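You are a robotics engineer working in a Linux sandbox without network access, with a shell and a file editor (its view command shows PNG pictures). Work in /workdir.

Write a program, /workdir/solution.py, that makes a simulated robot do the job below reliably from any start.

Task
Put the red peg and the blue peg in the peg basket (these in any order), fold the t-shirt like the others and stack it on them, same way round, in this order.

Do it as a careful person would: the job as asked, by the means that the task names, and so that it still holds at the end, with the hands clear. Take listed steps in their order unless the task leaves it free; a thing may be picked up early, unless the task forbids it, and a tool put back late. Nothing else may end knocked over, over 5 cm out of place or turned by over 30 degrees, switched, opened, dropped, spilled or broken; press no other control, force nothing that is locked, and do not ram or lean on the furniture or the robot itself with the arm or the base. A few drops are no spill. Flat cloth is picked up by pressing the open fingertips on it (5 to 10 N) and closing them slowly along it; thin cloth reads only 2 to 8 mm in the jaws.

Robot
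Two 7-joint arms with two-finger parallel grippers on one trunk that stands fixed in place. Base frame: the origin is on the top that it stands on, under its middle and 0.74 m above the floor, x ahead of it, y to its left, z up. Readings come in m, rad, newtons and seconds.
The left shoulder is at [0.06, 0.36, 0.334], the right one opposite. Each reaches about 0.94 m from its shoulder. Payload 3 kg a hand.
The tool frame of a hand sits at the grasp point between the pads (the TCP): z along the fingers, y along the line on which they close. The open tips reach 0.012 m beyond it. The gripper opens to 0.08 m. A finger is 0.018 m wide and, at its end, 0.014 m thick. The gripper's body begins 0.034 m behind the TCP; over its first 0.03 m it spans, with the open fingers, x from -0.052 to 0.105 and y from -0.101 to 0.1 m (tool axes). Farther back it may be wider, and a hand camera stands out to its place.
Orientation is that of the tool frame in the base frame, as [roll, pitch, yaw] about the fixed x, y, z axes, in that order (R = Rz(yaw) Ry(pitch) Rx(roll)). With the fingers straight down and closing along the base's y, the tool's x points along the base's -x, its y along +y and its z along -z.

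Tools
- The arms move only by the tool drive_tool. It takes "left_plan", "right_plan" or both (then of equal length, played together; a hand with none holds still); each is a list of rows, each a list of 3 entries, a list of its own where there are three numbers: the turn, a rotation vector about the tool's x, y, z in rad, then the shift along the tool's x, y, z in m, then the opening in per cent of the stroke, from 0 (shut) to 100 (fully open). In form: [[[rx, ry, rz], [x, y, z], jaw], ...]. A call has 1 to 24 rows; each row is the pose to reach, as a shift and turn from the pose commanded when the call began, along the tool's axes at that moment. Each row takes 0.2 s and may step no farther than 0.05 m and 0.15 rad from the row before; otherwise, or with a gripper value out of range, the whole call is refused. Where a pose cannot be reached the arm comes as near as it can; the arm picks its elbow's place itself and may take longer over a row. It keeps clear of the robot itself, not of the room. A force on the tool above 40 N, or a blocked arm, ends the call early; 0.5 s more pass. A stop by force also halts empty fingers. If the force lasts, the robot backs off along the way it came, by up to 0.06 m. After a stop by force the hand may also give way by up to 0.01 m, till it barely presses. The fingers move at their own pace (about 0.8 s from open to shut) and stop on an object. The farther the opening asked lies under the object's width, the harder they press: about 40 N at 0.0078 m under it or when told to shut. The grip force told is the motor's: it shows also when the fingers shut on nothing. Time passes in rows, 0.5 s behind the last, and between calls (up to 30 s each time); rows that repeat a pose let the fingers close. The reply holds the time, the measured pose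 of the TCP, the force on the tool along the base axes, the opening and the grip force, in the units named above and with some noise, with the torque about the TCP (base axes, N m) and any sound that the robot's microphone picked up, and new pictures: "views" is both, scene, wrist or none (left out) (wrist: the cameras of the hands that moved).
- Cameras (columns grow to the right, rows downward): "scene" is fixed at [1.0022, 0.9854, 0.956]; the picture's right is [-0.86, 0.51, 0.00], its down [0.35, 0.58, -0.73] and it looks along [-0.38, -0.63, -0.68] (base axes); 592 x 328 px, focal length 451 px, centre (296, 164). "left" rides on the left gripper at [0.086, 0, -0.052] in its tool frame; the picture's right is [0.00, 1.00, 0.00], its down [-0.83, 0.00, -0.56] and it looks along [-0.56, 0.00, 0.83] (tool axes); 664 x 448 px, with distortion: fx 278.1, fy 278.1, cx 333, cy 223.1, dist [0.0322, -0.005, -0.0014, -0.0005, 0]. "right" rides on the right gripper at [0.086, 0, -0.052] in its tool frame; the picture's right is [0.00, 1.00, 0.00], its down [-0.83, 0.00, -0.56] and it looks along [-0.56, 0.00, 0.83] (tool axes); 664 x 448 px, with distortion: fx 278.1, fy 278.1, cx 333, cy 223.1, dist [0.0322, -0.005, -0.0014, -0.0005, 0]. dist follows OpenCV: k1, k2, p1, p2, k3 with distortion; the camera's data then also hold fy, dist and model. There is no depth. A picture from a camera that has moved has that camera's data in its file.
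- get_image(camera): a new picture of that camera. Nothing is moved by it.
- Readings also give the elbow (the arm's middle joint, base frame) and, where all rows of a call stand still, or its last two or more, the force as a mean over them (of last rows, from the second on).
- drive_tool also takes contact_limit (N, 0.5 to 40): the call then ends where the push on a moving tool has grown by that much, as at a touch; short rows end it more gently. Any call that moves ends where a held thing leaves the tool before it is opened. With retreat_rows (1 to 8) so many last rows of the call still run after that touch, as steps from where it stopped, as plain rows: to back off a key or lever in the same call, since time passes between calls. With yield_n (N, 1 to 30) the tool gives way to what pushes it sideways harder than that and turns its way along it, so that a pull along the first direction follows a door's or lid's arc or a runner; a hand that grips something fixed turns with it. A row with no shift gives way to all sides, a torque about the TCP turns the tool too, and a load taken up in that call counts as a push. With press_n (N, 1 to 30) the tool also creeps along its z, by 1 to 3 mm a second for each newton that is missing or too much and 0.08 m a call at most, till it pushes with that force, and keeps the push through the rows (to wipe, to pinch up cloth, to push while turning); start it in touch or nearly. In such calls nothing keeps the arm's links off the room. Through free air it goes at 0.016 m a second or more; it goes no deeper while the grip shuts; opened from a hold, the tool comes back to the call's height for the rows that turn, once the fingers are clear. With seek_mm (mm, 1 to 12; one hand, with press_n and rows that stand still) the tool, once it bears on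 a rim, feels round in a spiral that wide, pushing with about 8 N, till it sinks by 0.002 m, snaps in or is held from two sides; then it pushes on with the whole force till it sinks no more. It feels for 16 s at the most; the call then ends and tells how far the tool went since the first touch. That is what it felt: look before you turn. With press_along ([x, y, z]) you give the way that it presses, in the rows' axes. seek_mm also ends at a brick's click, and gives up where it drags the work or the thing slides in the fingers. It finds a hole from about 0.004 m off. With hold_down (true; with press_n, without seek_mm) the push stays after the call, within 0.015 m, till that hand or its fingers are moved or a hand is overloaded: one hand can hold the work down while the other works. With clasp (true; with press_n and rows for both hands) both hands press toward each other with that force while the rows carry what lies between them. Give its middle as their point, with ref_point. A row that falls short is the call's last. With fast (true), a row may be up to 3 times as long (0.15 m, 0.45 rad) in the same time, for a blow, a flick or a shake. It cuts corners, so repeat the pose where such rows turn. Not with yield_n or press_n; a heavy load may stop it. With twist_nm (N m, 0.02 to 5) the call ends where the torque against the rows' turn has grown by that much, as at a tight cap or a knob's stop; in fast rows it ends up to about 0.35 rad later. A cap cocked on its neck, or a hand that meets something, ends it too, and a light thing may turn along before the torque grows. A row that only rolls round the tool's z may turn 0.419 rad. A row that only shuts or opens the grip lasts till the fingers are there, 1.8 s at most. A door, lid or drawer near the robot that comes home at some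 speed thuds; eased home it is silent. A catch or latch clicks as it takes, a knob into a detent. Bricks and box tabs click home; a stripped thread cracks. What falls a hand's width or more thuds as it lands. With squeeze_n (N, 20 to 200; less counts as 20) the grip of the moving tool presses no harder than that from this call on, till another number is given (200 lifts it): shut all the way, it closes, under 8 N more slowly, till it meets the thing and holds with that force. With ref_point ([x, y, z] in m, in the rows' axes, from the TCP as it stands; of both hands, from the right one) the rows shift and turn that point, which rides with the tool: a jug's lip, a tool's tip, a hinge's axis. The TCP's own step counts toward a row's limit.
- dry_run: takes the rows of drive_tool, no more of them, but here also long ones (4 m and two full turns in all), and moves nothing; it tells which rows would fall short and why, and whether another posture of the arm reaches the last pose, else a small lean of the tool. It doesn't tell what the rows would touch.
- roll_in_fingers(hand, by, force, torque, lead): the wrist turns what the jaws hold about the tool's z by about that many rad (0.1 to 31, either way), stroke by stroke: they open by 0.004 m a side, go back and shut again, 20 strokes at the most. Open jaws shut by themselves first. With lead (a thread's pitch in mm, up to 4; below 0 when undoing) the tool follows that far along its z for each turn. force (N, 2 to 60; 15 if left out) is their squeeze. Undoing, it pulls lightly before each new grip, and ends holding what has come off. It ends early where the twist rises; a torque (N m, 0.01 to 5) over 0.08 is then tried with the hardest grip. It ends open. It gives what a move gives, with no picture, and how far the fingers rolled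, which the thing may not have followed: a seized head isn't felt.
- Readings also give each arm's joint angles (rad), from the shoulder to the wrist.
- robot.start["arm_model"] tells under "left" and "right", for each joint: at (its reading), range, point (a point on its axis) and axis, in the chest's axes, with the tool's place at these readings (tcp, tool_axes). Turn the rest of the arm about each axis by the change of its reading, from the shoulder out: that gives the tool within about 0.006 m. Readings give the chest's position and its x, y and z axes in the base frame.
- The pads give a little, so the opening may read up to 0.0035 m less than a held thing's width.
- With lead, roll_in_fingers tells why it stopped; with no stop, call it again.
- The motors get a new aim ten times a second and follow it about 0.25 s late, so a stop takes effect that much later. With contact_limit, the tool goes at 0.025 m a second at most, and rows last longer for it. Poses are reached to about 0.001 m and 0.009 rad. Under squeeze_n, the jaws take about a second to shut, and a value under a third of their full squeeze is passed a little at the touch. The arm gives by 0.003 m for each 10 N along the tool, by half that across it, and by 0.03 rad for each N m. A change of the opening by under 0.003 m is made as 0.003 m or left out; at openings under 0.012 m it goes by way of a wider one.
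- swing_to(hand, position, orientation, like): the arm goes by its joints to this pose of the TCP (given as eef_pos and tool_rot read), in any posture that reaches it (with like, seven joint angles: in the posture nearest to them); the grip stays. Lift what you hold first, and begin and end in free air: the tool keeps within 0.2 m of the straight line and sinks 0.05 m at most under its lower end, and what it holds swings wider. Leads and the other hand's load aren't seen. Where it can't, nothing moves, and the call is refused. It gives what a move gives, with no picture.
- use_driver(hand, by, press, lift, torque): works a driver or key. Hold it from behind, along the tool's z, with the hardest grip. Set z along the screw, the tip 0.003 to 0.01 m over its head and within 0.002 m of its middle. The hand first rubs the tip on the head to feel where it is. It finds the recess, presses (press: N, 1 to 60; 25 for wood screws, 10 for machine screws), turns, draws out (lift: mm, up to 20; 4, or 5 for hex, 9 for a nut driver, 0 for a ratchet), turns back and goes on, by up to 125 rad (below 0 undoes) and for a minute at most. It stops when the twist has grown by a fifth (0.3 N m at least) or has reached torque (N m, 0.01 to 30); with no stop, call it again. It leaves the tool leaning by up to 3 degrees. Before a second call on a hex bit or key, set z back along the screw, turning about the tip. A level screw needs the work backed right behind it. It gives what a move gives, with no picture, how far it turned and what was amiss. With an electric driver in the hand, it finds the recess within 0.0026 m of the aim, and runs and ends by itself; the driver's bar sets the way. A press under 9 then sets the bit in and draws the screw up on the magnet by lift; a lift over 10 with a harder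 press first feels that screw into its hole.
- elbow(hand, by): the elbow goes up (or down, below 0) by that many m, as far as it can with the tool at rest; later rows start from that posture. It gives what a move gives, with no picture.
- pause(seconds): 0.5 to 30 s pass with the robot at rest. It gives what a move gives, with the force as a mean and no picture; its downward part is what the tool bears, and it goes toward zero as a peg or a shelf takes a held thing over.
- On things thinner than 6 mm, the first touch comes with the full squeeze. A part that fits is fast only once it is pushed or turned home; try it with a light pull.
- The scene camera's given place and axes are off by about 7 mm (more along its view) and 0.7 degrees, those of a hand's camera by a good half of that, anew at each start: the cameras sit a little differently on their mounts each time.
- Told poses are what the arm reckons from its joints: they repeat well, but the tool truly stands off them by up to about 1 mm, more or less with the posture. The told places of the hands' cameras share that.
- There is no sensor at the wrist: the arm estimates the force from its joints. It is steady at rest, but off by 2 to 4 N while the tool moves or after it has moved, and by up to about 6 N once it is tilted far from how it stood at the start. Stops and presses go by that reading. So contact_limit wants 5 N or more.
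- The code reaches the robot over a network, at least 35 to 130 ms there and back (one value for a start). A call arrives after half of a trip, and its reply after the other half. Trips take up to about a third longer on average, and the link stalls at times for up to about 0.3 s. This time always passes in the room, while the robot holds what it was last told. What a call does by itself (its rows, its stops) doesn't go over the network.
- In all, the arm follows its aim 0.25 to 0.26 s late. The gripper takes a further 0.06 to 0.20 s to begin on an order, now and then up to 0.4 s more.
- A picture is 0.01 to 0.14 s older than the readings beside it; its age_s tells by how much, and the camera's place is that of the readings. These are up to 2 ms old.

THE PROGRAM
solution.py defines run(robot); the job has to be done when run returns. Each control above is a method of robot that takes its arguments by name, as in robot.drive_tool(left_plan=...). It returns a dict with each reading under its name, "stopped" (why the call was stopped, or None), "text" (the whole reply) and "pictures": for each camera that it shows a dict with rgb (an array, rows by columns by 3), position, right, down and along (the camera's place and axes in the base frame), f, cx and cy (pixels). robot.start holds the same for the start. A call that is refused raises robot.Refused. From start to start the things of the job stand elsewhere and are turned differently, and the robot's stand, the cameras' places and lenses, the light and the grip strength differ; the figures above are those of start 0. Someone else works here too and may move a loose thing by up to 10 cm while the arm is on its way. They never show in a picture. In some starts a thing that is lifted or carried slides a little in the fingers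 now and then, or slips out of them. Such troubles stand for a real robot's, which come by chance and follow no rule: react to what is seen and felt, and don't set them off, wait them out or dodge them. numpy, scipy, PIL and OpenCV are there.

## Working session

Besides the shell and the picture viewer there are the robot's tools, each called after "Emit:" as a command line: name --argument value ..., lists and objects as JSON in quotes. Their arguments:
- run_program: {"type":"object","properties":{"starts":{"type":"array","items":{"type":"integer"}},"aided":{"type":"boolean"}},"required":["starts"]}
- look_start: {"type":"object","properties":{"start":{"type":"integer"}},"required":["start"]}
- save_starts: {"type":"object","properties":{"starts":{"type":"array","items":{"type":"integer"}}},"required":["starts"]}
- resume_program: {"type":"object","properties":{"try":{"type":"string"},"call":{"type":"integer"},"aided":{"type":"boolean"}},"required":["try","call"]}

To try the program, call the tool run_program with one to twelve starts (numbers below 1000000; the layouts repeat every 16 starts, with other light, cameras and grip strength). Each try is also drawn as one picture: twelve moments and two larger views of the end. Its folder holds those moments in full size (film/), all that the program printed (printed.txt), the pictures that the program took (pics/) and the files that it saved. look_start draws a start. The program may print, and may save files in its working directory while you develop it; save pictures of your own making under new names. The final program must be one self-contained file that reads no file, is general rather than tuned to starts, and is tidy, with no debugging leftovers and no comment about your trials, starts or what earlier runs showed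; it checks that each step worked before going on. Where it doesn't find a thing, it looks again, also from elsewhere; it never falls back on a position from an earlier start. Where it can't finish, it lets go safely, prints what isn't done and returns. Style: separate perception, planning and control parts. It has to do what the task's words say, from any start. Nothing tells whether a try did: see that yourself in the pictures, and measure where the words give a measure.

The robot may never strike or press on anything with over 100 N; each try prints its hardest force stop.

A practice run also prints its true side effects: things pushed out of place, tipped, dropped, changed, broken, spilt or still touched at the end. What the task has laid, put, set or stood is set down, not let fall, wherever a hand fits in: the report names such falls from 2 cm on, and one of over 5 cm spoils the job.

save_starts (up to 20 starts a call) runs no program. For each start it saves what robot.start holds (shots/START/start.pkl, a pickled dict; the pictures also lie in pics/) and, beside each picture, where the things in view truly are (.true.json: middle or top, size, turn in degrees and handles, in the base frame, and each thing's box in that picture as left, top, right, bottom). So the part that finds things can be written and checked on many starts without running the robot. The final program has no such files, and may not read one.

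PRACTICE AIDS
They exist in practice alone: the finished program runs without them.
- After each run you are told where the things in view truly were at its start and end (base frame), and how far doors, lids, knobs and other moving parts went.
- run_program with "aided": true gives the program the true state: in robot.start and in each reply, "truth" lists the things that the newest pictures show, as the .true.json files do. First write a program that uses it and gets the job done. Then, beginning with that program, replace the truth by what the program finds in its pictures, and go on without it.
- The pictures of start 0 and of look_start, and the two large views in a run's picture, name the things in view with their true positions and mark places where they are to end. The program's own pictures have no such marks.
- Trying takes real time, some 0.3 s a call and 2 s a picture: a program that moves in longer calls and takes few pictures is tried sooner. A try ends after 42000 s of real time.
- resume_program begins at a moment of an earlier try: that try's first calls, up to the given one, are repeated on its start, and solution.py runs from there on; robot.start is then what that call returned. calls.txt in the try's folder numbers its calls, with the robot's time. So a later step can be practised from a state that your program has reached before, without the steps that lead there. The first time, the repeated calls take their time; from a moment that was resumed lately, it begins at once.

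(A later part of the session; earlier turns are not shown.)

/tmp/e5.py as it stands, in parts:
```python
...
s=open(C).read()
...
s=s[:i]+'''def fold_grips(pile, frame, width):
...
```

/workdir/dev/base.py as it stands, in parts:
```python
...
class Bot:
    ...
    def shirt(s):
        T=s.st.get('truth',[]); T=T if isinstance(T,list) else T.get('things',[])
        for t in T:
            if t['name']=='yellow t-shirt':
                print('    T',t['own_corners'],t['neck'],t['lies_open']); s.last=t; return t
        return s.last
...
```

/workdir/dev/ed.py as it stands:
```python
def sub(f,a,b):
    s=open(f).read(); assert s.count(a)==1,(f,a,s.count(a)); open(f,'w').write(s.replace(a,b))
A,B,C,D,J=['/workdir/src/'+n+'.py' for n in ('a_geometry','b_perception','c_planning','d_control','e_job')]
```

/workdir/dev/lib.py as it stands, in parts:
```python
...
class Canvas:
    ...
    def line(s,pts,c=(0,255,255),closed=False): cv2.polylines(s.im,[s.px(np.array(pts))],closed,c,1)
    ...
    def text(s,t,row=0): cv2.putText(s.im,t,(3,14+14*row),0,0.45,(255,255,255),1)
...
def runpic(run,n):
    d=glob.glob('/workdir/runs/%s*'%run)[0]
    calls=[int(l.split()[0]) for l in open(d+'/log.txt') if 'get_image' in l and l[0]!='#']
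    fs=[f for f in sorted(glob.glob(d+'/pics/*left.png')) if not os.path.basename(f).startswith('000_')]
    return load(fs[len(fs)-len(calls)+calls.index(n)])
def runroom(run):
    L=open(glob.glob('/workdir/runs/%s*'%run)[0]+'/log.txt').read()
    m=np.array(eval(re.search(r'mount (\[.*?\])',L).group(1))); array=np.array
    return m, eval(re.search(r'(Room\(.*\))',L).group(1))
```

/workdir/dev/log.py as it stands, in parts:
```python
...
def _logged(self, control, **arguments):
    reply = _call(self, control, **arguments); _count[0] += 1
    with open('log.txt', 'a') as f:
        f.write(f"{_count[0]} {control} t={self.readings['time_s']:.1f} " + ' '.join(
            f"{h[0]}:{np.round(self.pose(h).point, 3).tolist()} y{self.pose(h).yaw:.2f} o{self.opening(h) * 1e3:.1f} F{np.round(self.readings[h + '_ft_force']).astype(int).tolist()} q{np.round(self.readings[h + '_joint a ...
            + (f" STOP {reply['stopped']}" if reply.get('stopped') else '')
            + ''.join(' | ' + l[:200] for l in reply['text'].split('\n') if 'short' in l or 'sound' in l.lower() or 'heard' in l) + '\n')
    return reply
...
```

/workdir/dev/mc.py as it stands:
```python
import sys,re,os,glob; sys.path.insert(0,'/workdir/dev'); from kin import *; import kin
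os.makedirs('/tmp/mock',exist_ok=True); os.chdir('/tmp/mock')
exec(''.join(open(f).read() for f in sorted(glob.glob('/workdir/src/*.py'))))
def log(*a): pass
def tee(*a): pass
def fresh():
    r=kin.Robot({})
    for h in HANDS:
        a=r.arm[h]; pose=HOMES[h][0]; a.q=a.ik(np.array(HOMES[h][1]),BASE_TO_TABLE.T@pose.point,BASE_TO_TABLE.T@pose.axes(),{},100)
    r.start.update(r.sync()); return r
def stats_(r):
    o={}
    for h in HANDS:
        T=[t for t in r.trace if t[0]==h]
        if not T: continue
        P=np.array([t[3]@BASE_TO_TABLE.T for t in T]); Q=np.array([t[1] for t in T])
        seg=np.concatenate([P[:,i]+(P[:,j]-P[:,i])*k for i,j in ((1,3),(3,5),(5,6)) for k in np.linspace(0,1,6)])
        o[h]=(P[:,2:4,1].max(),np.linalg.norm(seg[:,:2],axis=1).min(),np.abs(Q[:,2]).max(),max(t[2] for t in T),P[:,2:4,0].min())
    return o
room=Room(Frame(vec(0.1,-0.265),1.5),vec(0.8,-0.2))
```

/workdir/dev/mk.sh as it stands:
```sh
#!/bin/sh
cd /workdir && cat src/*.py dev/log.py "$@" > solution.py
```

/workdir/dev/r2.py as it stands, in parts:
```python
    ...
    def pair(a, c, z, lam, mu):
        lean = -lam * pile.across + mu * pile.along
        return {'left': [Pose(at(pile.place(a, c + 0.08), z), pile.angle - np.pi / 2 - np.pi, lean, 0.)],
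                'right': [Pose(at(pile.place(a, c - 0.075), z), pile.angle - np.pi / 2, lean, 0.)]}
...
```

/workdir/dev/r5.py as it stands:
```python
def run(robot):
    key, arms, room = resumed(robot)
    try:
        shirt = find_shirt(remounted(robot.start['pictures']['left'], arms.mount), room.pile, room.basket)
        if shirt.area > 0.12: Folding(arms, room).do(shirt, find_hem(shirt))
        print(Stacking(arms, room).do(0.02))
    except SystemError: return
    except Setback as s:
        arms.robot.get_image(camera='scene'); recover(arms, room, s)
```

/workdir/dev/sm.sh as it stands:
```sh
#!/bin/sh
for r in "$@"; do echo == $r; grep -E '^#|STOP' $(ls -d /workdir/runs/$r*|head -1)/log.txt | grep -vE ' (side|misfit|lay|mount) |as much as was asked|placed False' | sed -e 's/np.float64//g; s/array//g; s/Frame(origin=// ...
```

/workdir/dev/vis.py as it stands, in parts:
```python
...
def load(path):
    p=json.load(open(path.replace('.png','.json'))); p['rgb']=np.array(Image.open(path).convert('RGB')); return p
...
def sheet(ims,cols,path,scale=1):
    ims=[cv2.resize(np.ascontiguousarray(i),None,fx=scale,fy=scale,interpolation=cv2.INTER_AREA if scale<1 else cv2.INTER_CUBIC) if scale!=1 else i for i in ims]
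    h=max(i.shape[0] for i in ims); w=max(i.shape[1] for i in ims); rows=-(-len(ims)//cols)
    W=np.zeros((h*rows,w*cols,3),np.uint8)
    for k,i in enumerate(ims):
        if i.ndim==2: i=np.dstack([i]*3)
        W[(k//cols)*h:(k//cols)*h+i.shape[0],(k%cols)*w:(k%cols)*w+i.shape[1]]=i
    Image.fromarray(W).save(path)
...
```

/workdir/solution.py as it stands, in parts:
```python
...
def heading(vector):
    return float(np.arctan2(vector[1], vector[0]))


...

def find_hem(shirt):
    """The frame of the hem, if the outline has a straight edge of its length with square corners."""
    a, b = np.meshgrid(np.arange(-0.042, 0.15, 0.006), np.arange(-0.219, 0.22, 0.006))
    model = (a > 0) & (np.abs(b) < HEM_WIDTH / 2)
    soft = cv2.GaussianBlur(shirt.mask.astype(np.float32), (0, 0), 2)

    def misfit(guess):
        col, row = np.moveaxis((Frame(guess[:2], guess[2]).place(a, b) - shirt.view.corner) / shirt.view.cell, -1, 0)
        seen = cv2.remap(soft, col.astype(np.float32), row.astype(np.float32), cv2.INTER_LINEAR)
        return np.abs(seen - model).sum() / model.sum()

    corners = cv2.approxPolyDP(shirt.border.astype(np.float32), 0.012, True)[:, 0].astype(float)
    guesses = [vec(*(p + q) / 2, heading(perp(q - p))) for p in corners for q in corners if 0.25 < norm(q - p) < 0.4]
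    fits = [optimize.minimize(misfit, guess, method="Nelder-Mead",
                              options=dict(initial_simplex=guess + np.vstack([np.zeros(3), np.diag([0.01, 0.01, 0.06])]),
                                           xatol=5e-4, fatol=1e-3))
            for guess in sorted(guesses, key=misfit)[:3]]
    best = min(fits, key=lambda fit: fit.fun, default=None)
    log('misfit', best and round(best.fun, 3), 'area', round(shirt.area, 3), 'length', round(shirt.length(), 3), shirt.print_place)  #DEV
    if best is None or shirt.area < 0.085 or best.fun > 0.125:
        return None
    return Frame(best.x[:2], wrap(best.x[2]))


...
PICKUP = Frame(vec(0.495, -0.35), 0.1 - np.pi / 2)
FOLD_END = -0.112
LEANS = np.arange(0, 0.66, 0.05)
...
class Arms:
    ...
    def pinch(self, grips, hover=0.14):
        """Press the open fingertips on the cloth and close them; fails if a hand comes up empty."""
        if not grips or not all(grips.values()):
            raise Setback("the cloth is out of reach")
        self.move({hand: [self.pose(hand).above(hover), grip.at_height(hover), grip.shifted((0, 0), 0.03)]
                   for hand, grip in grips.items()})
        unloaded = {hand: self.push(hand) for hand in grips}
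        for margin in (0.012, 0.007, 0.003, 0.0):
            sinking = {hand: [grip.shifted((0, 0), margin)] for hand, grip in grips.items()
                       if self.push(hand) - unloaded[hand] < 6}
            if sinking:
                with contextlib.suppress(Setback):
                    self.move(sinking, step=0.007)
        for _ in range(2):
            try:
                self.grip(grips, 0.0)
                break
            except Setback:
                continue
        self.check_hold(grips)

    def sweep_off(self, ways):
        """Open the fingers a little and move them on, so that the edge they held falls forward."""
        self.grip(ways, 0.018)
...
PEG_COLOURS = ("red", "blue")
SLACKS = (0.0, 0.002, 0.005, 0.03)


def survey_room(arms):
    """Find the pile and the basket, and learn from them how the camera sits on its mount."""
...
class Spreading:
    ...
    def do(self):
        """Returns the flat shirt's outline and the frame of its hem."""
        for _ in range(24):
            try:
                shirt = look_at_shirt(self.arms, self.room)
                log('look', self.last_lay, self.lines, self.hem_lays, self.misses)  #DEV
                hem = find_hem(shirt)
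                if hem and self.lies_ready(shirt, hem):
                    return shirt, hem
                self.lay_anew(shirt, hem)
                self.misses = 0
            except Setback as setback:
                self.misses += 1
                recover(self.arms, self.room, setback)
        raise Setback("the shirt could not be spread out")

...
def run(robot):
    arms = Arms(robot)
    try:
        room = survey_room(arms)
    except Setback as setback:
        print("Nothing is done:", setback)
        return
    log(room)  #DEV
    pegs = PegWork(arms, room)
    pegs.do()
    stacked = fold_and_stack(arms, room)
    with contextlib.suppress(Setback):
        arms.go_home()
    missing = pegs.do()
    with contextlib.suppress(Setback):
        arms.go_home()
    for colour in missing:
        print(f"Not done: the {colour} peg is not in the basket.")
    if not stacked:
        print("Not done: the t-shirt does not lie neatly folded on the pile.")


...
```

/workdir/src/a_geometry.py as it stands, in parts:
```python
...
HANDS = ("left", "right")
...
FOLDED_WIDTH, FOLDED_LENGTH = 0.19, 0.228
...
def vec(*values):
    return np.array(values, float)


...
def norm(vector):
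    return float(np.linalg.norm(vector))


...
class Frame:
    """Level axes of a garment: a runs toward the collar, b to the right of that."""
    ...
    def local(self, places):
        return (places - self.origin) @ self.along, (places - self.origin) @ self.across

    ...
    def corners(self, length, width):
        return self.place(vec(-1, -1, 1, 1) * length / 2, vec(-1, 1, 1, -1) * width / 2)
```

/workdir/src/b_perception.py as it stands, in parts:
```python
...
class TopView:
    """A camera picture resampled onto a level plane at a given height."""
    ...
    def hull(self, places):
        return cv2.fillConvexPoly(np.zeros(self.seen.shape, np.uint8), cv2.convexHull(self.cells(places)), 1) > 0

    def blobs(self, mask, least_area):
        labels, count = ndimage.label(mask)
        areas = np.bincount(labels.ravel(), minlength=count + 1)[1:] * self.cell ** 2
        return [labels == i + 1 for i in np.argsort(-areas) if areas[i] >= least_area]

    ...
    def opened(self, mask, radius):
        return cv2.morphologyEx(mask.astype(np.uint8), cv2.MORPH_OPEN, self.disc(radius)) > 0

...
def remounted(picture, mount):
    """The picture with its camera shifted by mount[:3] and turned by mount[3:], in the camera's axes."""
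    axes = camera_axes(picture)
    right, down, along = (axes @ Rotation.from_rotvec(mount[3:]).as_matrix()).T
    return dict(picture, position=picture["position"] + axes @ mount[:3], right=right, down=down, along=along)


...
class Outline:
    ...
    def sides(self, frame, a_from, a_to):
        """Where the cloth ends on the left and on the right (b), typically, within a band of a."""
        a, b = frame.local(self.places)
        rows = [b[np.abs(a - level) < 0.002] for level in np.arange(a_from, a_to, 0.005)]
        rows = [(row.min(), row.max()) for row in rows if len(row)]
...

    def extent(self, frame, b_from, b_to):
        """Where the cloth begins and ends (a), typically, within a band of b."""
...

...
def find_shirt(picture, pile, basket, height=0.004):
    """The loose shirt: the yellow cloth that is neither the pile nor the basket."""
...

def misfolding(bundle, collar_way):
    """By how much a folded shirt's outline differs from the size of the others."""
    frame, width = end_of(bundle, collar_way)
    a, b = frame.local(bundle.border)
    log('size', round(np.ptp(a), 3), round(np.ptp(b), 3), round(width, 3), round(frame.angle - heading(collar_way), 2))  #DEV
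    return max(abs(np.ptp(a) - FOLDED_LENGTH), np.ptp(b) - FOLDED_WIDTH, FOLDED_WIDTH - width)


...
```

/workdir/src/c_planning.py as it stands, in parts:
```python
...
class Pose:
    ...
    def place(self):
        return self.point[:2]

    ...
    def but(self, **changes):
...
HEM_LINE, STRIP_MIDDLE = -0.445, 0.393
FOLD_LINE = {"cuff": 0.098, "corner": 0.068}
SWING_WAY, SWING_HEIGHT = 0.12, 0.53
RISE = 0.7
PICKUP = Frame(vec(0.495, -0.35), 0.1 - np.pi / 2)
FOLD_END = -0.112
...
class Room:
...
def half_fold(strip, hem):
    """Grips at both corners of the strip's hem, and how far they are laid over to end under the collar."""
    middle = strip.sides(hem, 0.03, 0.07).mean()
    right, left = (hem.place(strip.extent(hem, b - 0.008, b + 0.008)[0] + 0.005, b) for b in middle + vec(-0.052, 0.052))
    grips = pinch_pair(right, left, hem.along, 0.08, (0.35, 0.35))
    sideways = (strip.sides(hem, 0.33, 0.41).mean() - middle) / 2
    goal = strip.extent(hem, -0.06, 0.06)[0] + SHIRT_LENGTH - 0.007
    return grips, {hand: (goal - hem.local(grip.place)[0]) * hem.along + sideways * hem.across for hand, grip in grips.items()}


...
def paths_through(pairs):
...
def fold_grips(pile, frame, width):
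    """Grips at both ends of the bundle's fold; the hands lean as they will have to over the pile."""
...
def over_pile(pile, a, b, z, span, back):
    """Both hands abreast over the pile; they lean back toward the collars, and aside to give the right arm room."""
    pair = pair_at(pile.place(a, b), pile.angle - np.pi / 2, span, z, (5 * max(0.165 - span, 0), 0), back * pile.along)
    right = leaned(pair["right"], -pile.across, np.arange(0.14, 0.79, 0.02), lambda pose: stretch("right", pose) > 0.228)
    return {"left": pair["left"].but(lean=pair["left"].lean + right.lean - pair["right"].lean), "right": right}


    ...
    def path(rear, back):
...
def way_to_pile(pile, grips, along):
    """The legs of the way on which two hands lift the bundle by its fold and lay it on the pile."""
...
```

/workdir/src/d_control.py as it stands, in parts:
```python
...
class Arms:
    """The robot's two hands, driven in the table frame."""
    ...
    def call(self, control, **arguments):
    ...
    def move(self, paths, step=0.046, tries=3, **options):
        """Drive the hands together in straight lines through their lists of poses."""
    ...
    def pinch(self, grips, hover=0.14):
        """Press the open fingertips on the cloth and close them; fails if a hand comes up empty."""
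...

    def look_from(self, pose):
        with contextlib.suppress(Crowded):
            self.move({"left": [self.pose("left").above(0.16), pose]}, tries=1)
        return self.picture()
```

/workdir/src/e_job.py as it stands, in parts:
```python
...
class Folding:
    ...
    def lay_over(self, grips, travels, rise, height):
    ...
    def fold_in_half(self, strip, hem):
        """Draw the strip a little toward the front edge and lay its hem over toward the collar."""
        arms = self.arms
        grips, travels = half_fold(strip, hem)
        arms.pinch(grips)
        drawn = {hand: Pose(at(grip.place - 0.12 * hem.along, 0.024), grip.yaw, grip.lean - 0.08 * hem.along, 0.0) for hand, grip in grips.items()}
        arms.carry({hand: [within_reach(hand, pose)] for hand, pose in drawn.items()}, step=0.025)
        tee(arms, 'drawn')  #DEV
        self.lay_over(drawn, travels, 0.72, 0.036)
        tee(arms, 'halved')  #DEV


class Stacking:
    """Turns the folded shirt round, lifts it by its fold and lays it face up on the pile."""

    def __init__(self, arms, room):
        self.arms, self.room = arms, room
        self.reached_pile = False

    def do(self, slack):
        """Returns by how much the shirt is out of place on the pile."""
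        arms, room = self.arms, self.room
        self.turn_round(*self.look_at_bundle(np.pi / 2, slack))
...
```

View /workdir/view/a.png

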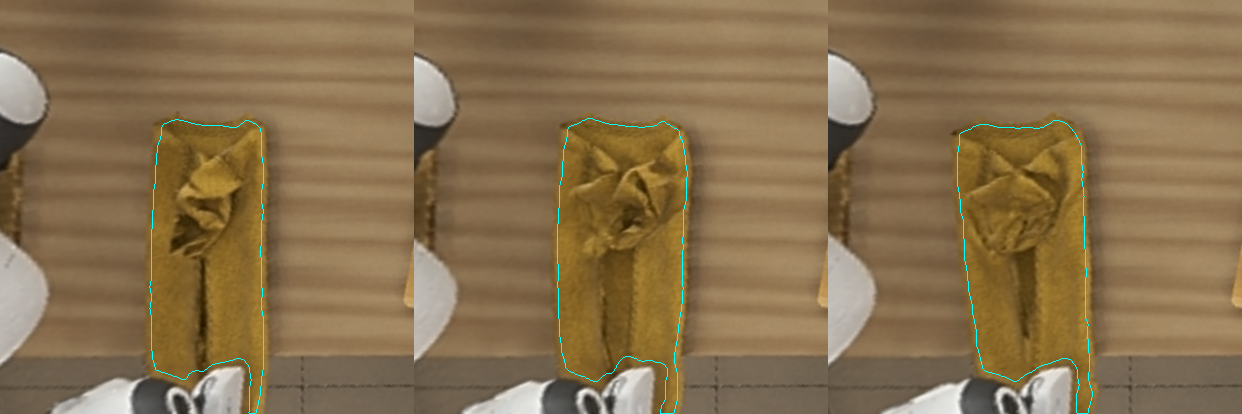

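```bash
cd /workdir && grep -c "row" runs/057_start90/log.txt; cat > /tmp/e1.py <<'E'
exec(open('dev/ed.py').read())
sub(B,'''def misfolding(bundle, collar_way):''','''def chest_offset(strip, hem):
    """How far to the side of the hem's middle the upper end of the strip lies."""
    end = strip.extent(hem, -0.05, 0.05)[1]
    return strip.sides(hem, end - 0.12, end - 0.04).mean()


def misfolding(bundle, collar_way):''')
sub(C,'''    sideways = (strip.sides(hem, 0.33, 0.41).mean() - middle) / 2
''','''    sideways = chest_offset(strip, hem) - middle - 0.004
''')
sub(C,'{"cuff": 0.098, "corner": 0.068}','{"cuff": 0.096, "corner": 0.07}')
sub(C,'''    """Both hands abreast over the pile; they lean back toward the collars, and aside to give the right arm room."""
''','''    """Both hands abreast over the pile; they lean back toward the collars, and aside to give the right arm room.

    Leaning aside would swing the hem's flap open under the right hand, so that hand turns against it.
    """
''')
sub(C,'''    return {"left": pair["left"].but(lean=pair["left"].lean + right.lean - pair["right"].lean), "right": right}
''','''    aside = right.lean - pair["right"].lean
    return {"left": pair["left"].but(lean=pair["left"].lean + aside),
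            "right": right.but(yaw=right.yaw + norm(aside) * np.clip(10 * (z - 0.08), 0, 1.25))}
''')
sub(D,'''    def look_from(self, pose):''','''    def scene_picture(self):
        return self.call("get_image", camera="scene")["pictures"]["scene"]

    def look_from(self, pose):''')
sub(J,'''        """Draw the strip a little toward the front edge and lay its hem over toward the collar."""
        arms = self.arms
        grips, travels = half_fold(strip, hem)
        arms.pinch(grips)
''','''        """Draw the strip toward the front edge and lay its hem on the chest, which may have swung aside by then."""
        arms = self.arms
        grips, travels = half_fold(strip, hem)
        before = self.watch_chest(hem)
        arms.pinch(grips)
''')
sub(J,'''        self.lay_over(drawn, travels, 0.72, 0.036)
        tee(arms, 'halved')  #DEV
''','''        swing = self.watch_chest(hem) - before
        log('swing', round(before, 3), round(swing, 3))  #DEV
        if abs(swing) < 0.04:
            travels = {hand: travel + swing * hem.across for hand, travel in travels.items()}
        self.lay_over(drawn, travels, 0.72, 0.036)
        tee(arms, 'halved')  #DEV

    def watch_chest(self, hem):
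        """The chest's offset as the scene camera sees it, which is good for telling changes only."""
        strip = find_shirt(self.arms.scene_picture(), self.room.pile, self.room.basket)
        return chest_offset(strip, hem) if strip else np.nan
''')
E
python3 /tmp/e1.py; cat > /tmp/t3.py <<'E'
exec(open('/workdir/dev/lib.py').read())
for d in sorted(glob.glob('/workdir/runs/0[34]*')):
    try: m,room=runroom(os.path.basename(d)); p=load(d+'/pics/000_scene.png')
    except Exception as e: continue
    sh=find_shirt(p,room.pile,room.basket); print(os.path.basename(d)[9:], sh and (round(sh.area,3), np.percentile(sh.view.yellowness[sh.mask],50).round(2).item()),end='; ')
E
python3 /tmp/t3.py; cat > /tmp/m3.py <<'E'
exec(open('/workdir/dev/mc.py').read())
def log(*a): print(*a,end=" ")
P=[(.114,-.274,82),(.105,-.274,104),(.038,-.259,63),(.061,-.272,90),(.06,-.248,67),(.084,-.262,84),(-.005,-.243,88),(.126,-.254,72),(.018,-.255,104)]
q=lambda r: ','.join(f'{x:.1f}' for x in r.arm['left'].q[[1,2,5,6]])+'/'+','.join(f'{x:.1f}' for x in r.arm['right'].q[[1,2,3]])
for u,v,deg in P:
    r=fresh(); arms=Arms(r); pile = Frame(vec(u, v), np.radians(deg)); fr=Frame(PICKUP.place(-0.118,0),PICKUP.angle+0.07)
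    g=fold_grips(pile,fr,0.19); arms.move(paths_through([g])); out=[]
    for leg in way_to_pile(pile, g, fr.along):
        arms.move(paths_through(leg), step=0.027); out.append(str(leg[-1]['left'].lean.round(2)))
    print(u,deg,' '.join(out[2:]), [np.round(stats_(r)[h][1],2).item() for h in HANDS])
E
echo; python3 /tmp/m3.py; python3 -c "
import pickle;s=pickle.load(open('/workdir/shots/0/start.pkl','rb'));m=s['arm_model']['right'];print(type(m),[j['range'] for j in (m['joints'] if 'joints' in m else m)])"
```

```text
0
77 (0.04, 0.7900000214576721); 78 (0.037, 0.5899999737739563); 80 (0.024, 0.5600000023841858); 83 (0.034, 0.5899999737739563); 82 (0.037, 0.5299999713897705); 85 (0.04, 0.6000000238418579); 87 (0.033, 0.6499999761581421); 90 (0.025, 0.5600000023841858); 
lay [0.135 0.4  ] 0.229 [0.14, 0.14, 0.24, 0.32, 0.34, 0.3, 0.2] 0.114 82 [-0.4   0.31] [-0.43  0.46] [-0.18  0.43] [0.26, 0.18]
lay [0.135 0.4  ] 0.229 [0.14, 0.18, 0.24, 0.24, 0.18, 0.14, 0.14] 0.105 104 [-0.57  0.27] [-0.64  0.46] [-0.27  0.35] [0.24, 0.2]
lay [0.135 0.5  ] 0.225 [0.14, 0.38, 0.64, 0.76, 0.78, 0.78, 0.72] 0.038 63 [-0.32  0.27] [-0.56  0.51] [-0.48  0.81] [0.25, 0.17]
lay [0.135 0.5  ] 0.228 [0.18, 0.4, 0.5, 0.52, 0.48, 0.4, 0.22] 0.061 90 [-0.51  0.3 ] [-0.77  0.45] [-0.25  0.5 ] [0.23, 0.18]
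lay [0.115 0.6  ] 0.228 [0.26, 0.48, 0.64, 0.72, 0.74, 0.7, 0.62] 0.06 67 [-0.34  0.25] [-0.63  0.48] [-0.39  0.82] [0.25, 0.18]
lay [0.135 0.6  ] 0.228 [0.16, 0.36, 0.46, 0.48, 0.46, 0.36, 0.2] 0.084 84 [-0.41  0.35] [-0.65  0.52] [-0.17  0.62] [0.24, 0.18]
lay [0.135 0.6  ] 0.228 [0.48, 0.68, 0.78, 0.78, 0.74, 0.64, 0.48] -0.005 88 [-0.86  0.43] [-1.01  0.64] [-0.53  0.62] [0.22, 0.16]
lay [0.135 0.4  ] 0.228 [0.14, 0.14, 0.16, 0.32, 0.4, 0.42, 0.36] 0.126 72 [-0.34  0.37] [-0.34  0.53] [-0.25  0.5 ] [0.28, 0.16]
lay [0.135 0.5  ] 0.228 [0.24, 0.46, 0.54, 0.54, 0.48, 0.36, 0.14] 0.018 104 [-0.76  0.33] [-1.    0.42] [-0.33  0.43] [0.2, 0.17]Traceback (most recent call last):
  File "<string>", line 2, in <module>
    import pickle;s=pickle.load(open('/workdir/shots/0/start.pkl','rb'));m=s['arm_model']['right'];print(type(m),[j['range'] for j in (m['joints'] if 'joints' in m else m)])
                                                                                                                  ~^^^^^^^^^
TypeError: string indices must be integers, not 'str'
```

```bash
cd /workdir && cat > /tmp/e1.py <<'E'
exec(open('dev/ed.py').read())
sub(B,'''def chest_offset(strip, hem):
    """How far to the side of the hem's middle the upper end of the strip lies."""
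    end = strip.extent(hem, -0.05, 0.05)[1]
    return strip.sides(hem, end - 0.12, end - 0.04).mean()
''','''def chest_offset(picture, hem, drawn=0.0):
    """How far the chest of the folded strip lies to the side of the hem's axis; nan if it does not show."""
    view = TopView(picture, 0.008)
    a, b = hem.local(view.places)
    band = (np.abs(a + drawn - 0.365) < 0.04) & (np.abs(b) < 0.16)
    cloth = band & (view.yellowness > 0.65 * np.median(view.yellowness[band & (np.abs(b) < 0.06)]))
    pieces = [b[view.hull(view.places[piece])] for piece in view.blobs(view.opened(cloth, 0.008), 0.009)]
    return next((piece.mean() for piece in pieces if abs(np.ptp(piece) - FOLDED_WIDTH) < 0.045), np.nan)
''')
sub(C,'chest_offset(strip, hem)','chest_offset(strip.view.picture, hem)')
sub(J,'self.watch_chest(hem) - before','chest_offset(arms.scene_picture(), hem, DRAW) - before')
sub(J,'before = self.watch_chest(hem)','before = chest_offset(arms.scene_picture(), hem)')
sub(J,'grip.place - 0.12 * hem.along','grip.place - DRAW * hem.along')
sub(C,'RISE = 0.7\n','RISE, DRAW = 0.7, 0.12\n')
s=open(J).read(); i=s.index('\n    def watch_chest'); j=s.index('\n\nclass Stacking'); open(J,'w').write(s[:i]+s[j:])
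E
python3 /tmp/e1.py; cat > /tmp/t3.py <<'E'
exec(open('/workdir/dev/lib.py').read())
for r in ('053','054','055'):
    m,room=runroom(r+'_start90')
    f=sorted(glob.glob(f'/workdir/runs/{r}_start90/pics/1*_scene.png'))[0]
    fr=Frame(vec(0.393,-0.445),np.pi/2)
    print(r,chest_offset(load(f),fr,0.12),chest_offset(remounted(runpic(r+'_start90',30),m),fr))
E
python3 /tmp/t3.py; sed -n '/def fold_in_half/,/^class Stacking/p' src/e_job.py; python3 - <<'E'
s=open('/workdir/dev/lib.py').read()
s=s.replace("if 'get_image' in l and l[0]!='#']","if 'get_image' in l and l[0]!='#' and 'SCENE' not in l]"); open('/workdir/dev/lib.py','w').write(s)
s=open('/workdir/dev/log.py').read()
s=s.replace("""+ (f" STOP""","""+ (' SCENE' if arguments.get('camera') == 'scene' else '') + (f" STOP"""); open('/workdir/dev/log.py','w').write(s)
E
sh dev/mk.sh dev/rooms_.py dev/r5.py
```

```text
053 0.023316451902907313 0.0057409896151501445
054 0.023969274464240124 0.005670728476821673
055 -0.0011472265422493842 0.006826897470040429
    def fold_in_half(self, strip, hem):
        """Draw the strip toward the front edge and lay its hem on the chest, which may have swung aside by then."""
        arms = self.arms
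        grips, travels = half_fold(strip, hem)
        before = chest_offset(arms.scene_picture(), hem)
        arms.pinch(grips)
        drawn = {hand: Pose(at(grip.place - DRAW * hem.along, 0.024), grip.yaw, grip.lean - 0.08 * hem.along, 0.0) for hand, grip in grips.items()}
        arms.carry({hand: [within_reach(hand, pose)] for hand, pose in drawn.items()}, step=0.025)
        tee(arms, 'drawn')  #DEV
        swing = chest_offset(arms.scene_picture(), hem, DRAW) - before
        log('swing', round(before, 3), round(swing, 3))  #DEV
        if abs(swing) < 0.04:
            travels = {hand: travel + swing * hem.across for hand, travel in travels.items()}
        self.lay_over(drawn, travels, 0.72, 0.036)
        tee(arms, 'halved')  #DEV


class Stacking:
```

Emit:
resume_program --try "047_start90" --call 96 --aided true

```text
start 90: the program ran to its end; ended at 385 s after 83 calls; force stops 0; side effects: none; picture: runs/058_start90/film.png
truly, at the start (base frame, m): red peg middle [0.763, 0.289, 0.018], turned 29.0 degrees; peg basket top [0.708, 0.425, 0.015], turned -146.0 degrees; blue peg middle [0.813, 0.323, 0.018], turned 38.0 degrees; yellow t-shirt middle [0.446, 0.119, 0.035], its own corners (two of the hem, then the upper outer ends) [[0.5, 0.059, 0.002], [0.434, 0.1, 0.001], [0.504, 0.201, 0.001], [0.438, 0.025, 0.003]], the middle of its top edge [0.419, 0.221, 0.002], 17% lying open; peg basket middle [0.708, 0.425, 0.033], turned -146.0 degrees
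truly, at the end (base frame, m): red peg middle [0.763, 0.289, 0.018], turned 29.0 degrees; peg basket top [0.708, 0.425, 0.015], turned -146.0 degrees; blue peg middle [0.813, 0.323, 0.018], turned 38.0 degrees; yellow t-shirt middle [0.18, -0.187, 0.065], its own corners (two of the hem, then the upper outer ends) [[0.064, -0.121, 0.063], [0.131, -0.08, 0.061], [0.195, -0.116, 0.062], [0.136, -0.209, 0.066]], the middle of its top edge [0.098, -0.099, 0.062], 26% lying open; folded yellow t-shirt middle [0.167, -0.175, 0.041], turned 44.0 degrees; folded yellow t-shirt middle [0.159, -0.17, 0.02], turned 41.0 degrees; shirt board middle [0.161, -0.173, 0.005], turned 43.0 degrees
drawn z 0.022 hem [0.005, 0.009, 0.029] [0.008, -0.001, 0.014] neck [0.02, 0.454, 0.002]
halved z 0.036 hem [0.001, 0.02, 0.003] [0.008, 0.016, 0.023] neck [0.003, 0.003, 0.002]
turned z 0.19 hem [0.245, -0.112, 0.002] [0.234, -0.105, 0.009] neck [0.246, -0.092, 0.002]
 z 0.33 hem [-0.011, -0.007, 0.099] [0.025, -0.008, 0.105] neck [-0.001, 0.02, 0.107]
 z 0.33 hem [-0.03, 0.002, 0.092] [0.022, 0.015, 0.113] neck [0.003, 0.031, 0.115]
 z 0.269 hem [-0.035, 0.022, 0.034] [0.023, 0.027, 0.059] neck [0.006, 0.044, 0.064]
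 z 0.075 hem [-0.045, 0.224, 0.063] [0.032, 0.205, 0.063] neck [-0.005, 0.214, 0.064]
0.018000016212463374
```

```bash
cd /workdir; grep '^#' runs/058_start90/log.txt | cut -c1-160 | tail -10; cat > dev/fin.py <<'E'
# strip, bundle, askew, stack and the last left picture of runs
exec(open('/workdir/dev/lib.py').read())
out=[]
for r in sys.argv[1:]:
  d=glob.glob('/workdir/runs/%s*'%r)[0]; r=os.path.basename(d)
  m,room=runroom(r); L=open(d+'/log.txt').read()
  last=None; items=[]
  for n,tag in re.findall(r'# (\d+) (flat|edges|bundle|stacked)',L):
    if tag=='edges': last=n; continue
    if tag=='bundle' and last: items.append((last,'strip'))
    if tag=='stacked' and items and items[-1][1]=='stacked': tag='side'
    items.append((n,tag))
  for n,tag in items:
    try: p=remounted(runpic(r,int(n)),m)
    except ValueError: continue
    if tag=='side':
        out.append(np.array(Image.fromarray(p['rgb']).crop((140,88,500,448)).resize((320,320)))); continue
    if tag=='stacked':
        o=room.pile.origin; c=Canvas(p,box=(o[0]-0.16,o[0]+0.16,o[1]-0.16,o[1]+0.16),res=0.001,z=0.066); c.line(room.pile.corners(0.228,0.19),closed=True)
    elif tag=='flat': c=Canvas(p,box=(0.18,0.724,-0.49,0.054),res=0.0017,z=0.004)
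    elif tag=='strip': c=Canvas(p,box=(0.137,0.649,-0.47,0.042),res=0.0016,z=0.004)
    else:
        sh=find_shirt(p,room.pile,room.basket); o=sh.centre; c=Canvas(p,box=(o[0]-0.16,o[0]+0.16,o[1]-0.16,o[1]+0.16),res=0.001,z=0.012)
    c.text(f'{r[:3]}/{r[9:]}@{n}'); out.append(cv2.resize(c.im,(320,320)))
sheet(out,int(os.environ.get('COLS',5)),'/workdir/view/a.png'); print(len(out))
E
python3 dev/fin.py 058
```

```text
# 19 side 1 right corner [0.021 0.173] (np.float64(1.58), array([ 0. , -0.1]))
# 30 edges [0.081, 0.095, 0.1]
# 39 swing 0.021 0.013
# 44 bundle
# 44 size 0.237 0.195 0.187 -0.05
# 55 askew
# 55 size 0.232 0.195 0.187 0.08
# 55 lay [0.135 0.5  ] 0.228 [0.38, 0.62, 0.76, 0.78, 0.76, 0.7, 0.56]
# 74 stacked [-0.008  0.005] [ 0.018 -0.004  0.001  0.013]
# 76 stacked [-0.008  0.005] [ 0.018 -0.004  0.001  0.013]
4
```

View /workdir/view/a.png

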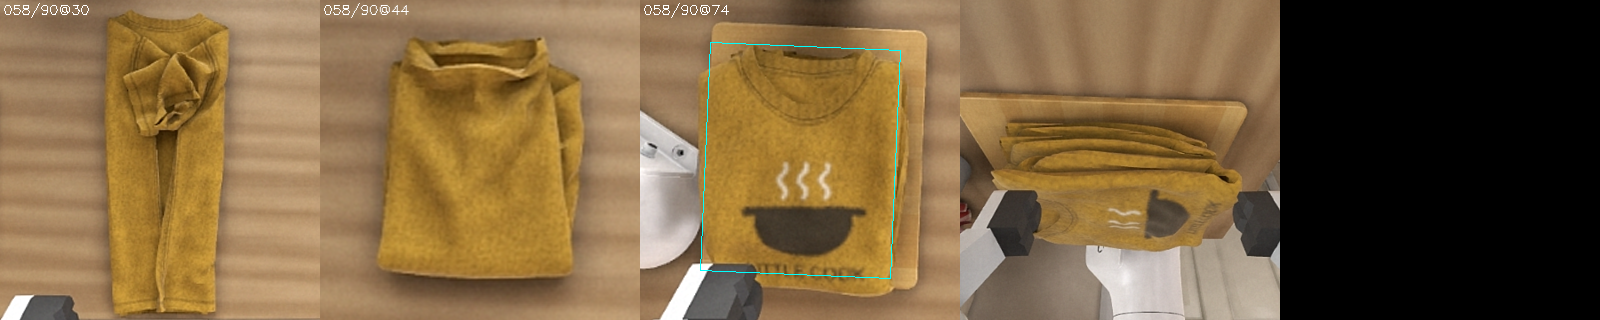

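```bash
cd /workdir && cp -r src src_v058; sh dev/sm.sh 047_start87 047_start82 047_start85 047_start90 045_start77 045_start83 2>&1 | sed -e 's/Room([^;]*;//; s/[0-9]* edges[^;]*;//g; s/[0-9]* variant[^;]*;//g' | cut -c1-900; cat dev/lk.py
```

```text
== 047_start87
13 15 None 0 0 0;21 heap 0 0 0;32 line 1 0 0;43 line 2 0 0;55 diagonal 2 0 0;67 sleeves 2 0 0;80 hem 2 1 0;80 un 0.015 up True;93 page 2 0 0;107 hem 2 1 0;122 hem 2 2 0;134 diagonal 2 2 0;
== 047_start82
14 16 None 0 0 0;22 heap 0 0 0;33 line 1 0 0;44 line 2 0 0;50 setback the left hand holds nothing;55 line 2 0 1;67 diagonal 2 0 0;79 sleeves 2 0 0;92 diagonal 2 0 0;104 sleeves 2 0 0;116 hem 2 1 0;131 hem 2 2 0;131 un 0.016 up True;144 page 2 0 0;
== 047_start85
12 14 None 0 0 0;20 heap 0 0 0;31 line 1 0 0;43 diagonal 1 0 0;55 sleeves 1 0 0;69 diagonal 1 0 0;81 sleeves 1 0 0;92 line 2 0 0;105 diagonal 2 0 0;117 sleeves 2 0 0;129 diagonal 2 0 0;
== 047_start90
13 15 None 0 0 0;21 heap 0 0 0;32 line 1 0 0;44 diagonal 1 0 0;57 hem 1 1 0;57 un -0.0;71 hem 1 2 0;71 un -0.003;83 hem 1 2 0;83 un -0.0;96 hem 1 2 0;96 un -0.0;96 flat;139 bundle;139 size 0.239 0.197 0.189 0.03;153 askew;153 size 0.235 0.196 0.191 0.04;171 face up;171 size 0.239 0.225 0.192 0.03;190 stacked [0.011 0.013] [0.006 0.009 0.03  0.017];
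== 045_start77
12 42 None 0 0 0;48 heap 0 0 0;59 line 1 0 0;71 diagonal 1 0 0;84 hem 1 1 0;84 un 0.035;97 hem 1 2 0;97 un 0.031;109 sleeves 1 2 0;122 hem 1 3 0;122 un 0.033;135 hem 1 4 0;135 un 0.011;135 flat;161 drive_tool t=311.0 STOP stopped in row 1 (left hand): the force on the tool passed its limit at 48 N (the ;182 bundle;182 size 0.243 0.208 0.189 -0.06;196 askew;196 size 0.238 0.209 0.191 0.09;214 face up;214 size 0.254 0.252 0.197 0.02;214 setback the bundle is not of the others' size;216 None 0 0 0;225 heap 0 0 0;236 line 1 0 0;247 line 2 0 0;258 line 3 0 0;270 diagonal 3 0 0;283 sleeves 3 0 0;295 diagonal 3 0 0;307 sleeves 3 0 0;320 diagonal 3 0 0;334 sleeves 3 0 0;347 hem 3 1 0;347 un 0.019 up True;359 page 3 0 0;359 un 0.176;372 hem 3 1 0;372 un 0.033;385 hem 3 2 0;385 un 0.023;397 sleeves 3 2 0;410 hem 3 3 0;410 un 0.032;423 hem 3 4 0;423 un 0.029;435 sleeves 3 4 0;448 hem 3 5 0;448 un 0
== 045_start83
13 43 None 0 0 0;49 heap 0 0 0;60 line 1 0 0;72 diagonal 1 0 0;85 sleeves 1 0 0;91 drive_tool t=177.1 STOP stopped in row 1 (right hand): the force on the tool passed its limit at 40 N (the ;98 diagonal 1 0 0;110 sleeves 1 0 0;123 hem 1 1 0;123 un 0.023;136 hem 1 2 0;136 un 0.016;149 sleeves 1 2 0;162 hem 1 3 0;162 un 0.022;175 hem 1 4 0;175 un 0.016;175 flat;222 bundle;222 size 0.229 0.194 0.188 -0.01;236 askew;236 size 0.226 0.199 0.184 0.16;254 face up;254 size 0.248 0.209 0.186 -0.03;267 setback a hand fell short of its goal;280 None 0 0 0;289 heap 0 0 0;297 line 1 0 0;308 line 2 0 0;320 diagonal 2 0 0;333 sleeves 2 0 0;346 hem 2 1 0;346 un 0.016 up True;358 page 2 0 0;358 un 0.149;371 hem 2 1 0;371 un 0.021;384 hem 2 2 0;384 un 0.02;396 sleeves 2 2 0;409 hem 2 3 0;409 un 0.018;422 hem 2 4 0;422 un 0.025;434 sleeves 2 4 0;447 hem 2 5 0;447 un 0.011;447 flat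;495 bundle;495 size 0.236 
exec(open('/workdir/dev/lib.py').read())
out=[]; cols=int(os.environ.get('COLS',7))
for r in sys.argv[1:]:
  r,_,rg=r.partition(':'); lo,hi=map(int,rg.split('-')) if rg else (0,9999)
  m,room=runroom(r); L=open(glob.glob('/workdir/runs/%s*'%r)[0]+'/log.txt').read()
  for n,tag in re.findall(r'# (\d+) look (\w+)',L):
    if not lo<=int(n)<=hi or tag in os.environ.get('SKIP','None').split(','): continue
    c=Canvas(remounted(runpic(r,int(n)),m),box=(0.14,0.82,-0.5,0.14),res=float(os.environ.get('RES',0.0028)))
    c.text(f'{r[9:]}@{n} {tag}'); out.append(c.im)
sheet(out,cols,'/workdir/view/a.png')
```

```bash
cd /workdir && SKIP=None,heap RES=0.003 python3 dev/lk.py 047_start87 047_start82 047_start85 && echo ok; for r in 87 82 85; do grep -E "misfit" runs/047_start$r/log.txt | awk '{printf "%s:%s/%s ",$2,$4,$6}'; echo; done
```

```text
ok
15:None/0.026 21:0.252/0.044 32:0.203/0.067 43:0.181/0.066 55:0.155/0.095 67:0.057/0.123 80:0.049/0.157 93:0.092/0.09 107:0.092/0.137 122:0.128/0.145 134:0.154/0.102 
16:None/0.026 22:0.417/0.037 33:0.249/0.054 44:0.342/0.049 55:0.367/0.047 67:0.195/0.066 79:0.154/0.064 92:0.369/0.052 104:0.061/0.108 116:0.072/0.131 131:0.078/0.154 144:0.132/0.092 
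14:None/0.026 20:0.424/0.037 31:0.207/0.058 43:0.254/0.067 55:0.212/0.062 69:0.348/0.048 81:0.257/0.08 92:0.243/0.051 105:0.177/0.085 117:0.146/0.12 129:0.132/0.089 
```

View /workdir/view/a.png

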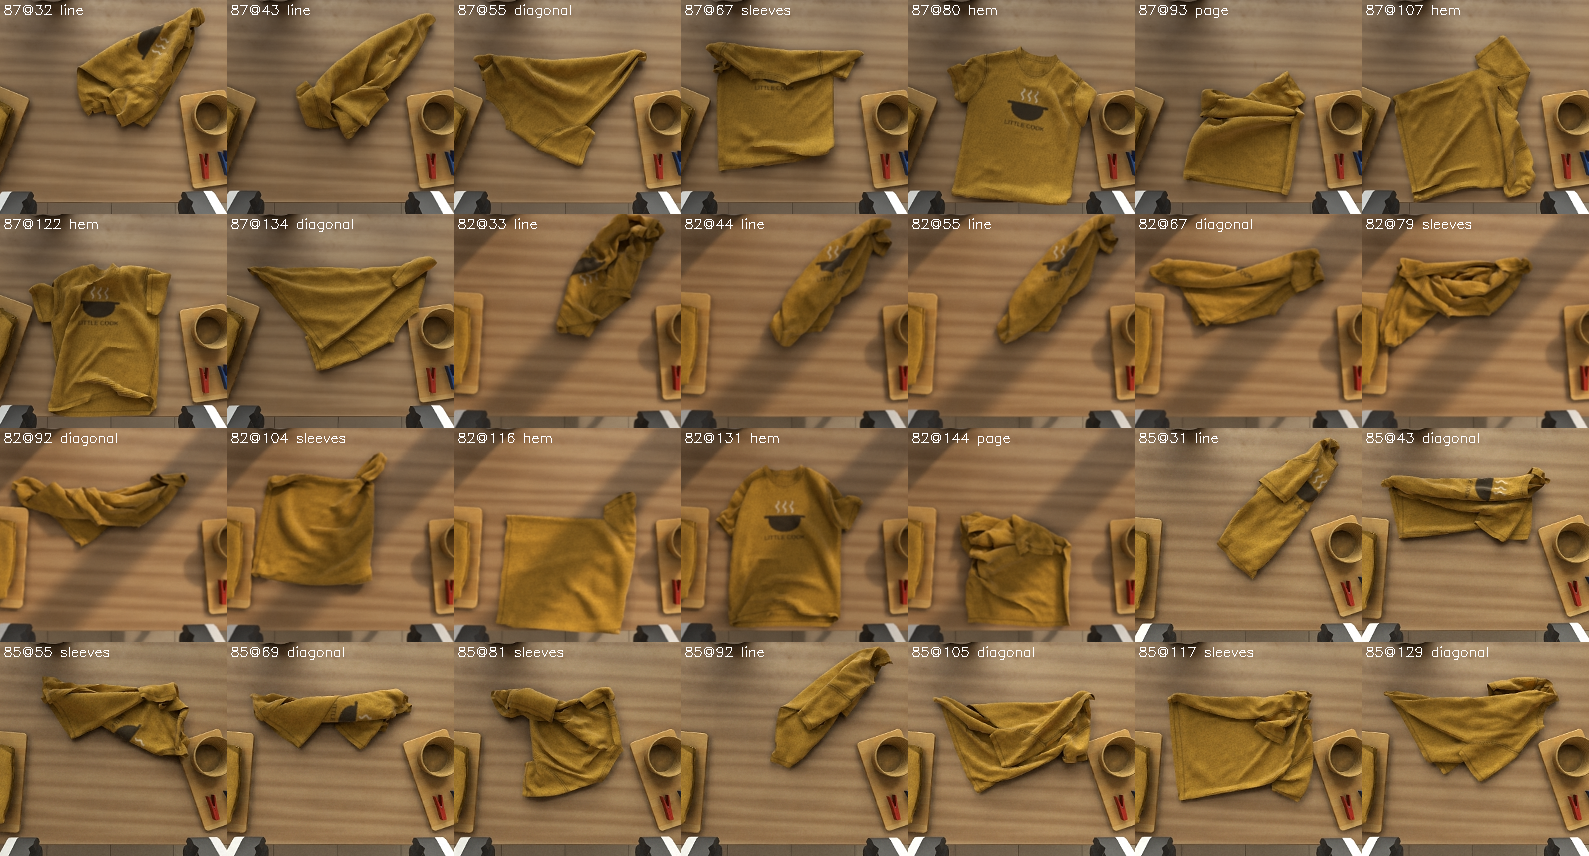

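```bash
cd /workdir && cat > /tmp/e1.py <<'E'
exec(open('dev/ed.py').read())
sub(B,'''def find_hem(shirt):
    """The frame of the hem, if the outline has a straight edge of its length with square corners."""
''','''def find_hem(shirt, in_front=False):
    """The frame of the hem, if the outline has a straight edge of its length with square corners.

    A hem that is known to lie along the front, or that of a widely opened shirt, may be less neat.
    """
''')
sub(B,'''for q in corners if 0.25 < norm(q - p) < 0.4]
''','''for q in corners
               if 0.25 < norm(q - p) < 0.4 and (abs(heading(q - p)) < 0.6 or not in_front)]
''')
sub(B,'''    if best is None or shirt.area < 0.085 or best.fun > 0.125:
''','''    least_area, most_misfit = (0.07, 0.2) if in_front else (0.085, 0.15 if shirt.area > 0.11 else 0.125)
    if best is None or shirt.area < least_area or best.fun > most_misfit:
''')
sub(J,'hem = find_hem(shirt)','hem = find_hem(shirt, in_front=self.last_lay == "page")')
sub(C,'FOLD_END = -0.112','FOLD_END = -0.105')
sub(C,'chest_offset(strip.view.picture, hem) - middle','np.nan_to_num(chest_offset(strip.view.picture, hem)) - middle')
sub(J,'''    try:
        room = survey_room(arms)
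    except Setback as setback:
        print("Nothing is done:", setback)
        return
''','''    for _ in range(2):
        try:
            room = survey_room(arms)
            break
        except Setback as setback:
            print("setback:", setback)
    else:
        print("Not done: the pegs are not in the basket and the t-shirt is not folded.")
        return
''')
sub(J,'SLACKS = (0.0, 0.002, 0.005, 0.03)','SLACKS = (0.0, 0.002, 0.005, 0.03)\nSLACKS = (0.03,)  #DEV')
E
python3 /tmp/e1.py; cat > /tmp/t3.py <<'E'
exec(open('/workdir/dev/lib.py').read())
def log(*a): print(*a[:4],end=' ')
for d in sorted(glob.glob('/workdir/runs/0[234]*')):
    r=os.path.basename(d)
    if not os.path.exists(d+'/log.txt'): continue
    for n in re.findall(r'# (\d+) look page',open(d+'/log.txt').read()):
        try: m,room=runroom(r); p=remounted(runpic(r,int(n)),m)
        except Exception: continue
        h=find_hem(find_shirt(p,room.pile,room.basket),True); print(r,n,h and (h.origin.round(3),round(h.angle,2)))
E
python3 /tmp/t3.py; sh dev/mk.sh; python3 -c "import ast;ast.parse(open('solution.py').read())"
```

```text
misfit 0.064 area 0.091 045_start77 359 (array([ 0.489, -0.44 ]), np.float64(1.55))
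misfit 0.041 area 0.094 045_start78 162 (array([ 0.473, -0.45 ]), np.float64(1.53))
misfit 0.086 area 0.087 045_start78 226 (array([ 0.471, -0.419]), np.float64(1.41))
misfit 0.123 area 0.09 045_start80 345 (array([ 0.464, -0.452]), np.float64(1.47))
misfit 0.105 area 0.097 045_start83 358 (array([ 0.467, -0.47 ]), np.float64(1.57))
misfit 0.158 area 0.092 047_start82 144 (array([ 0.47 , -0.451]), np.float64(1.52))
misfit 0.119 area 0.09 047_start87 93 (array([ 0.444, -0.423]), np.float64(1.43))
```

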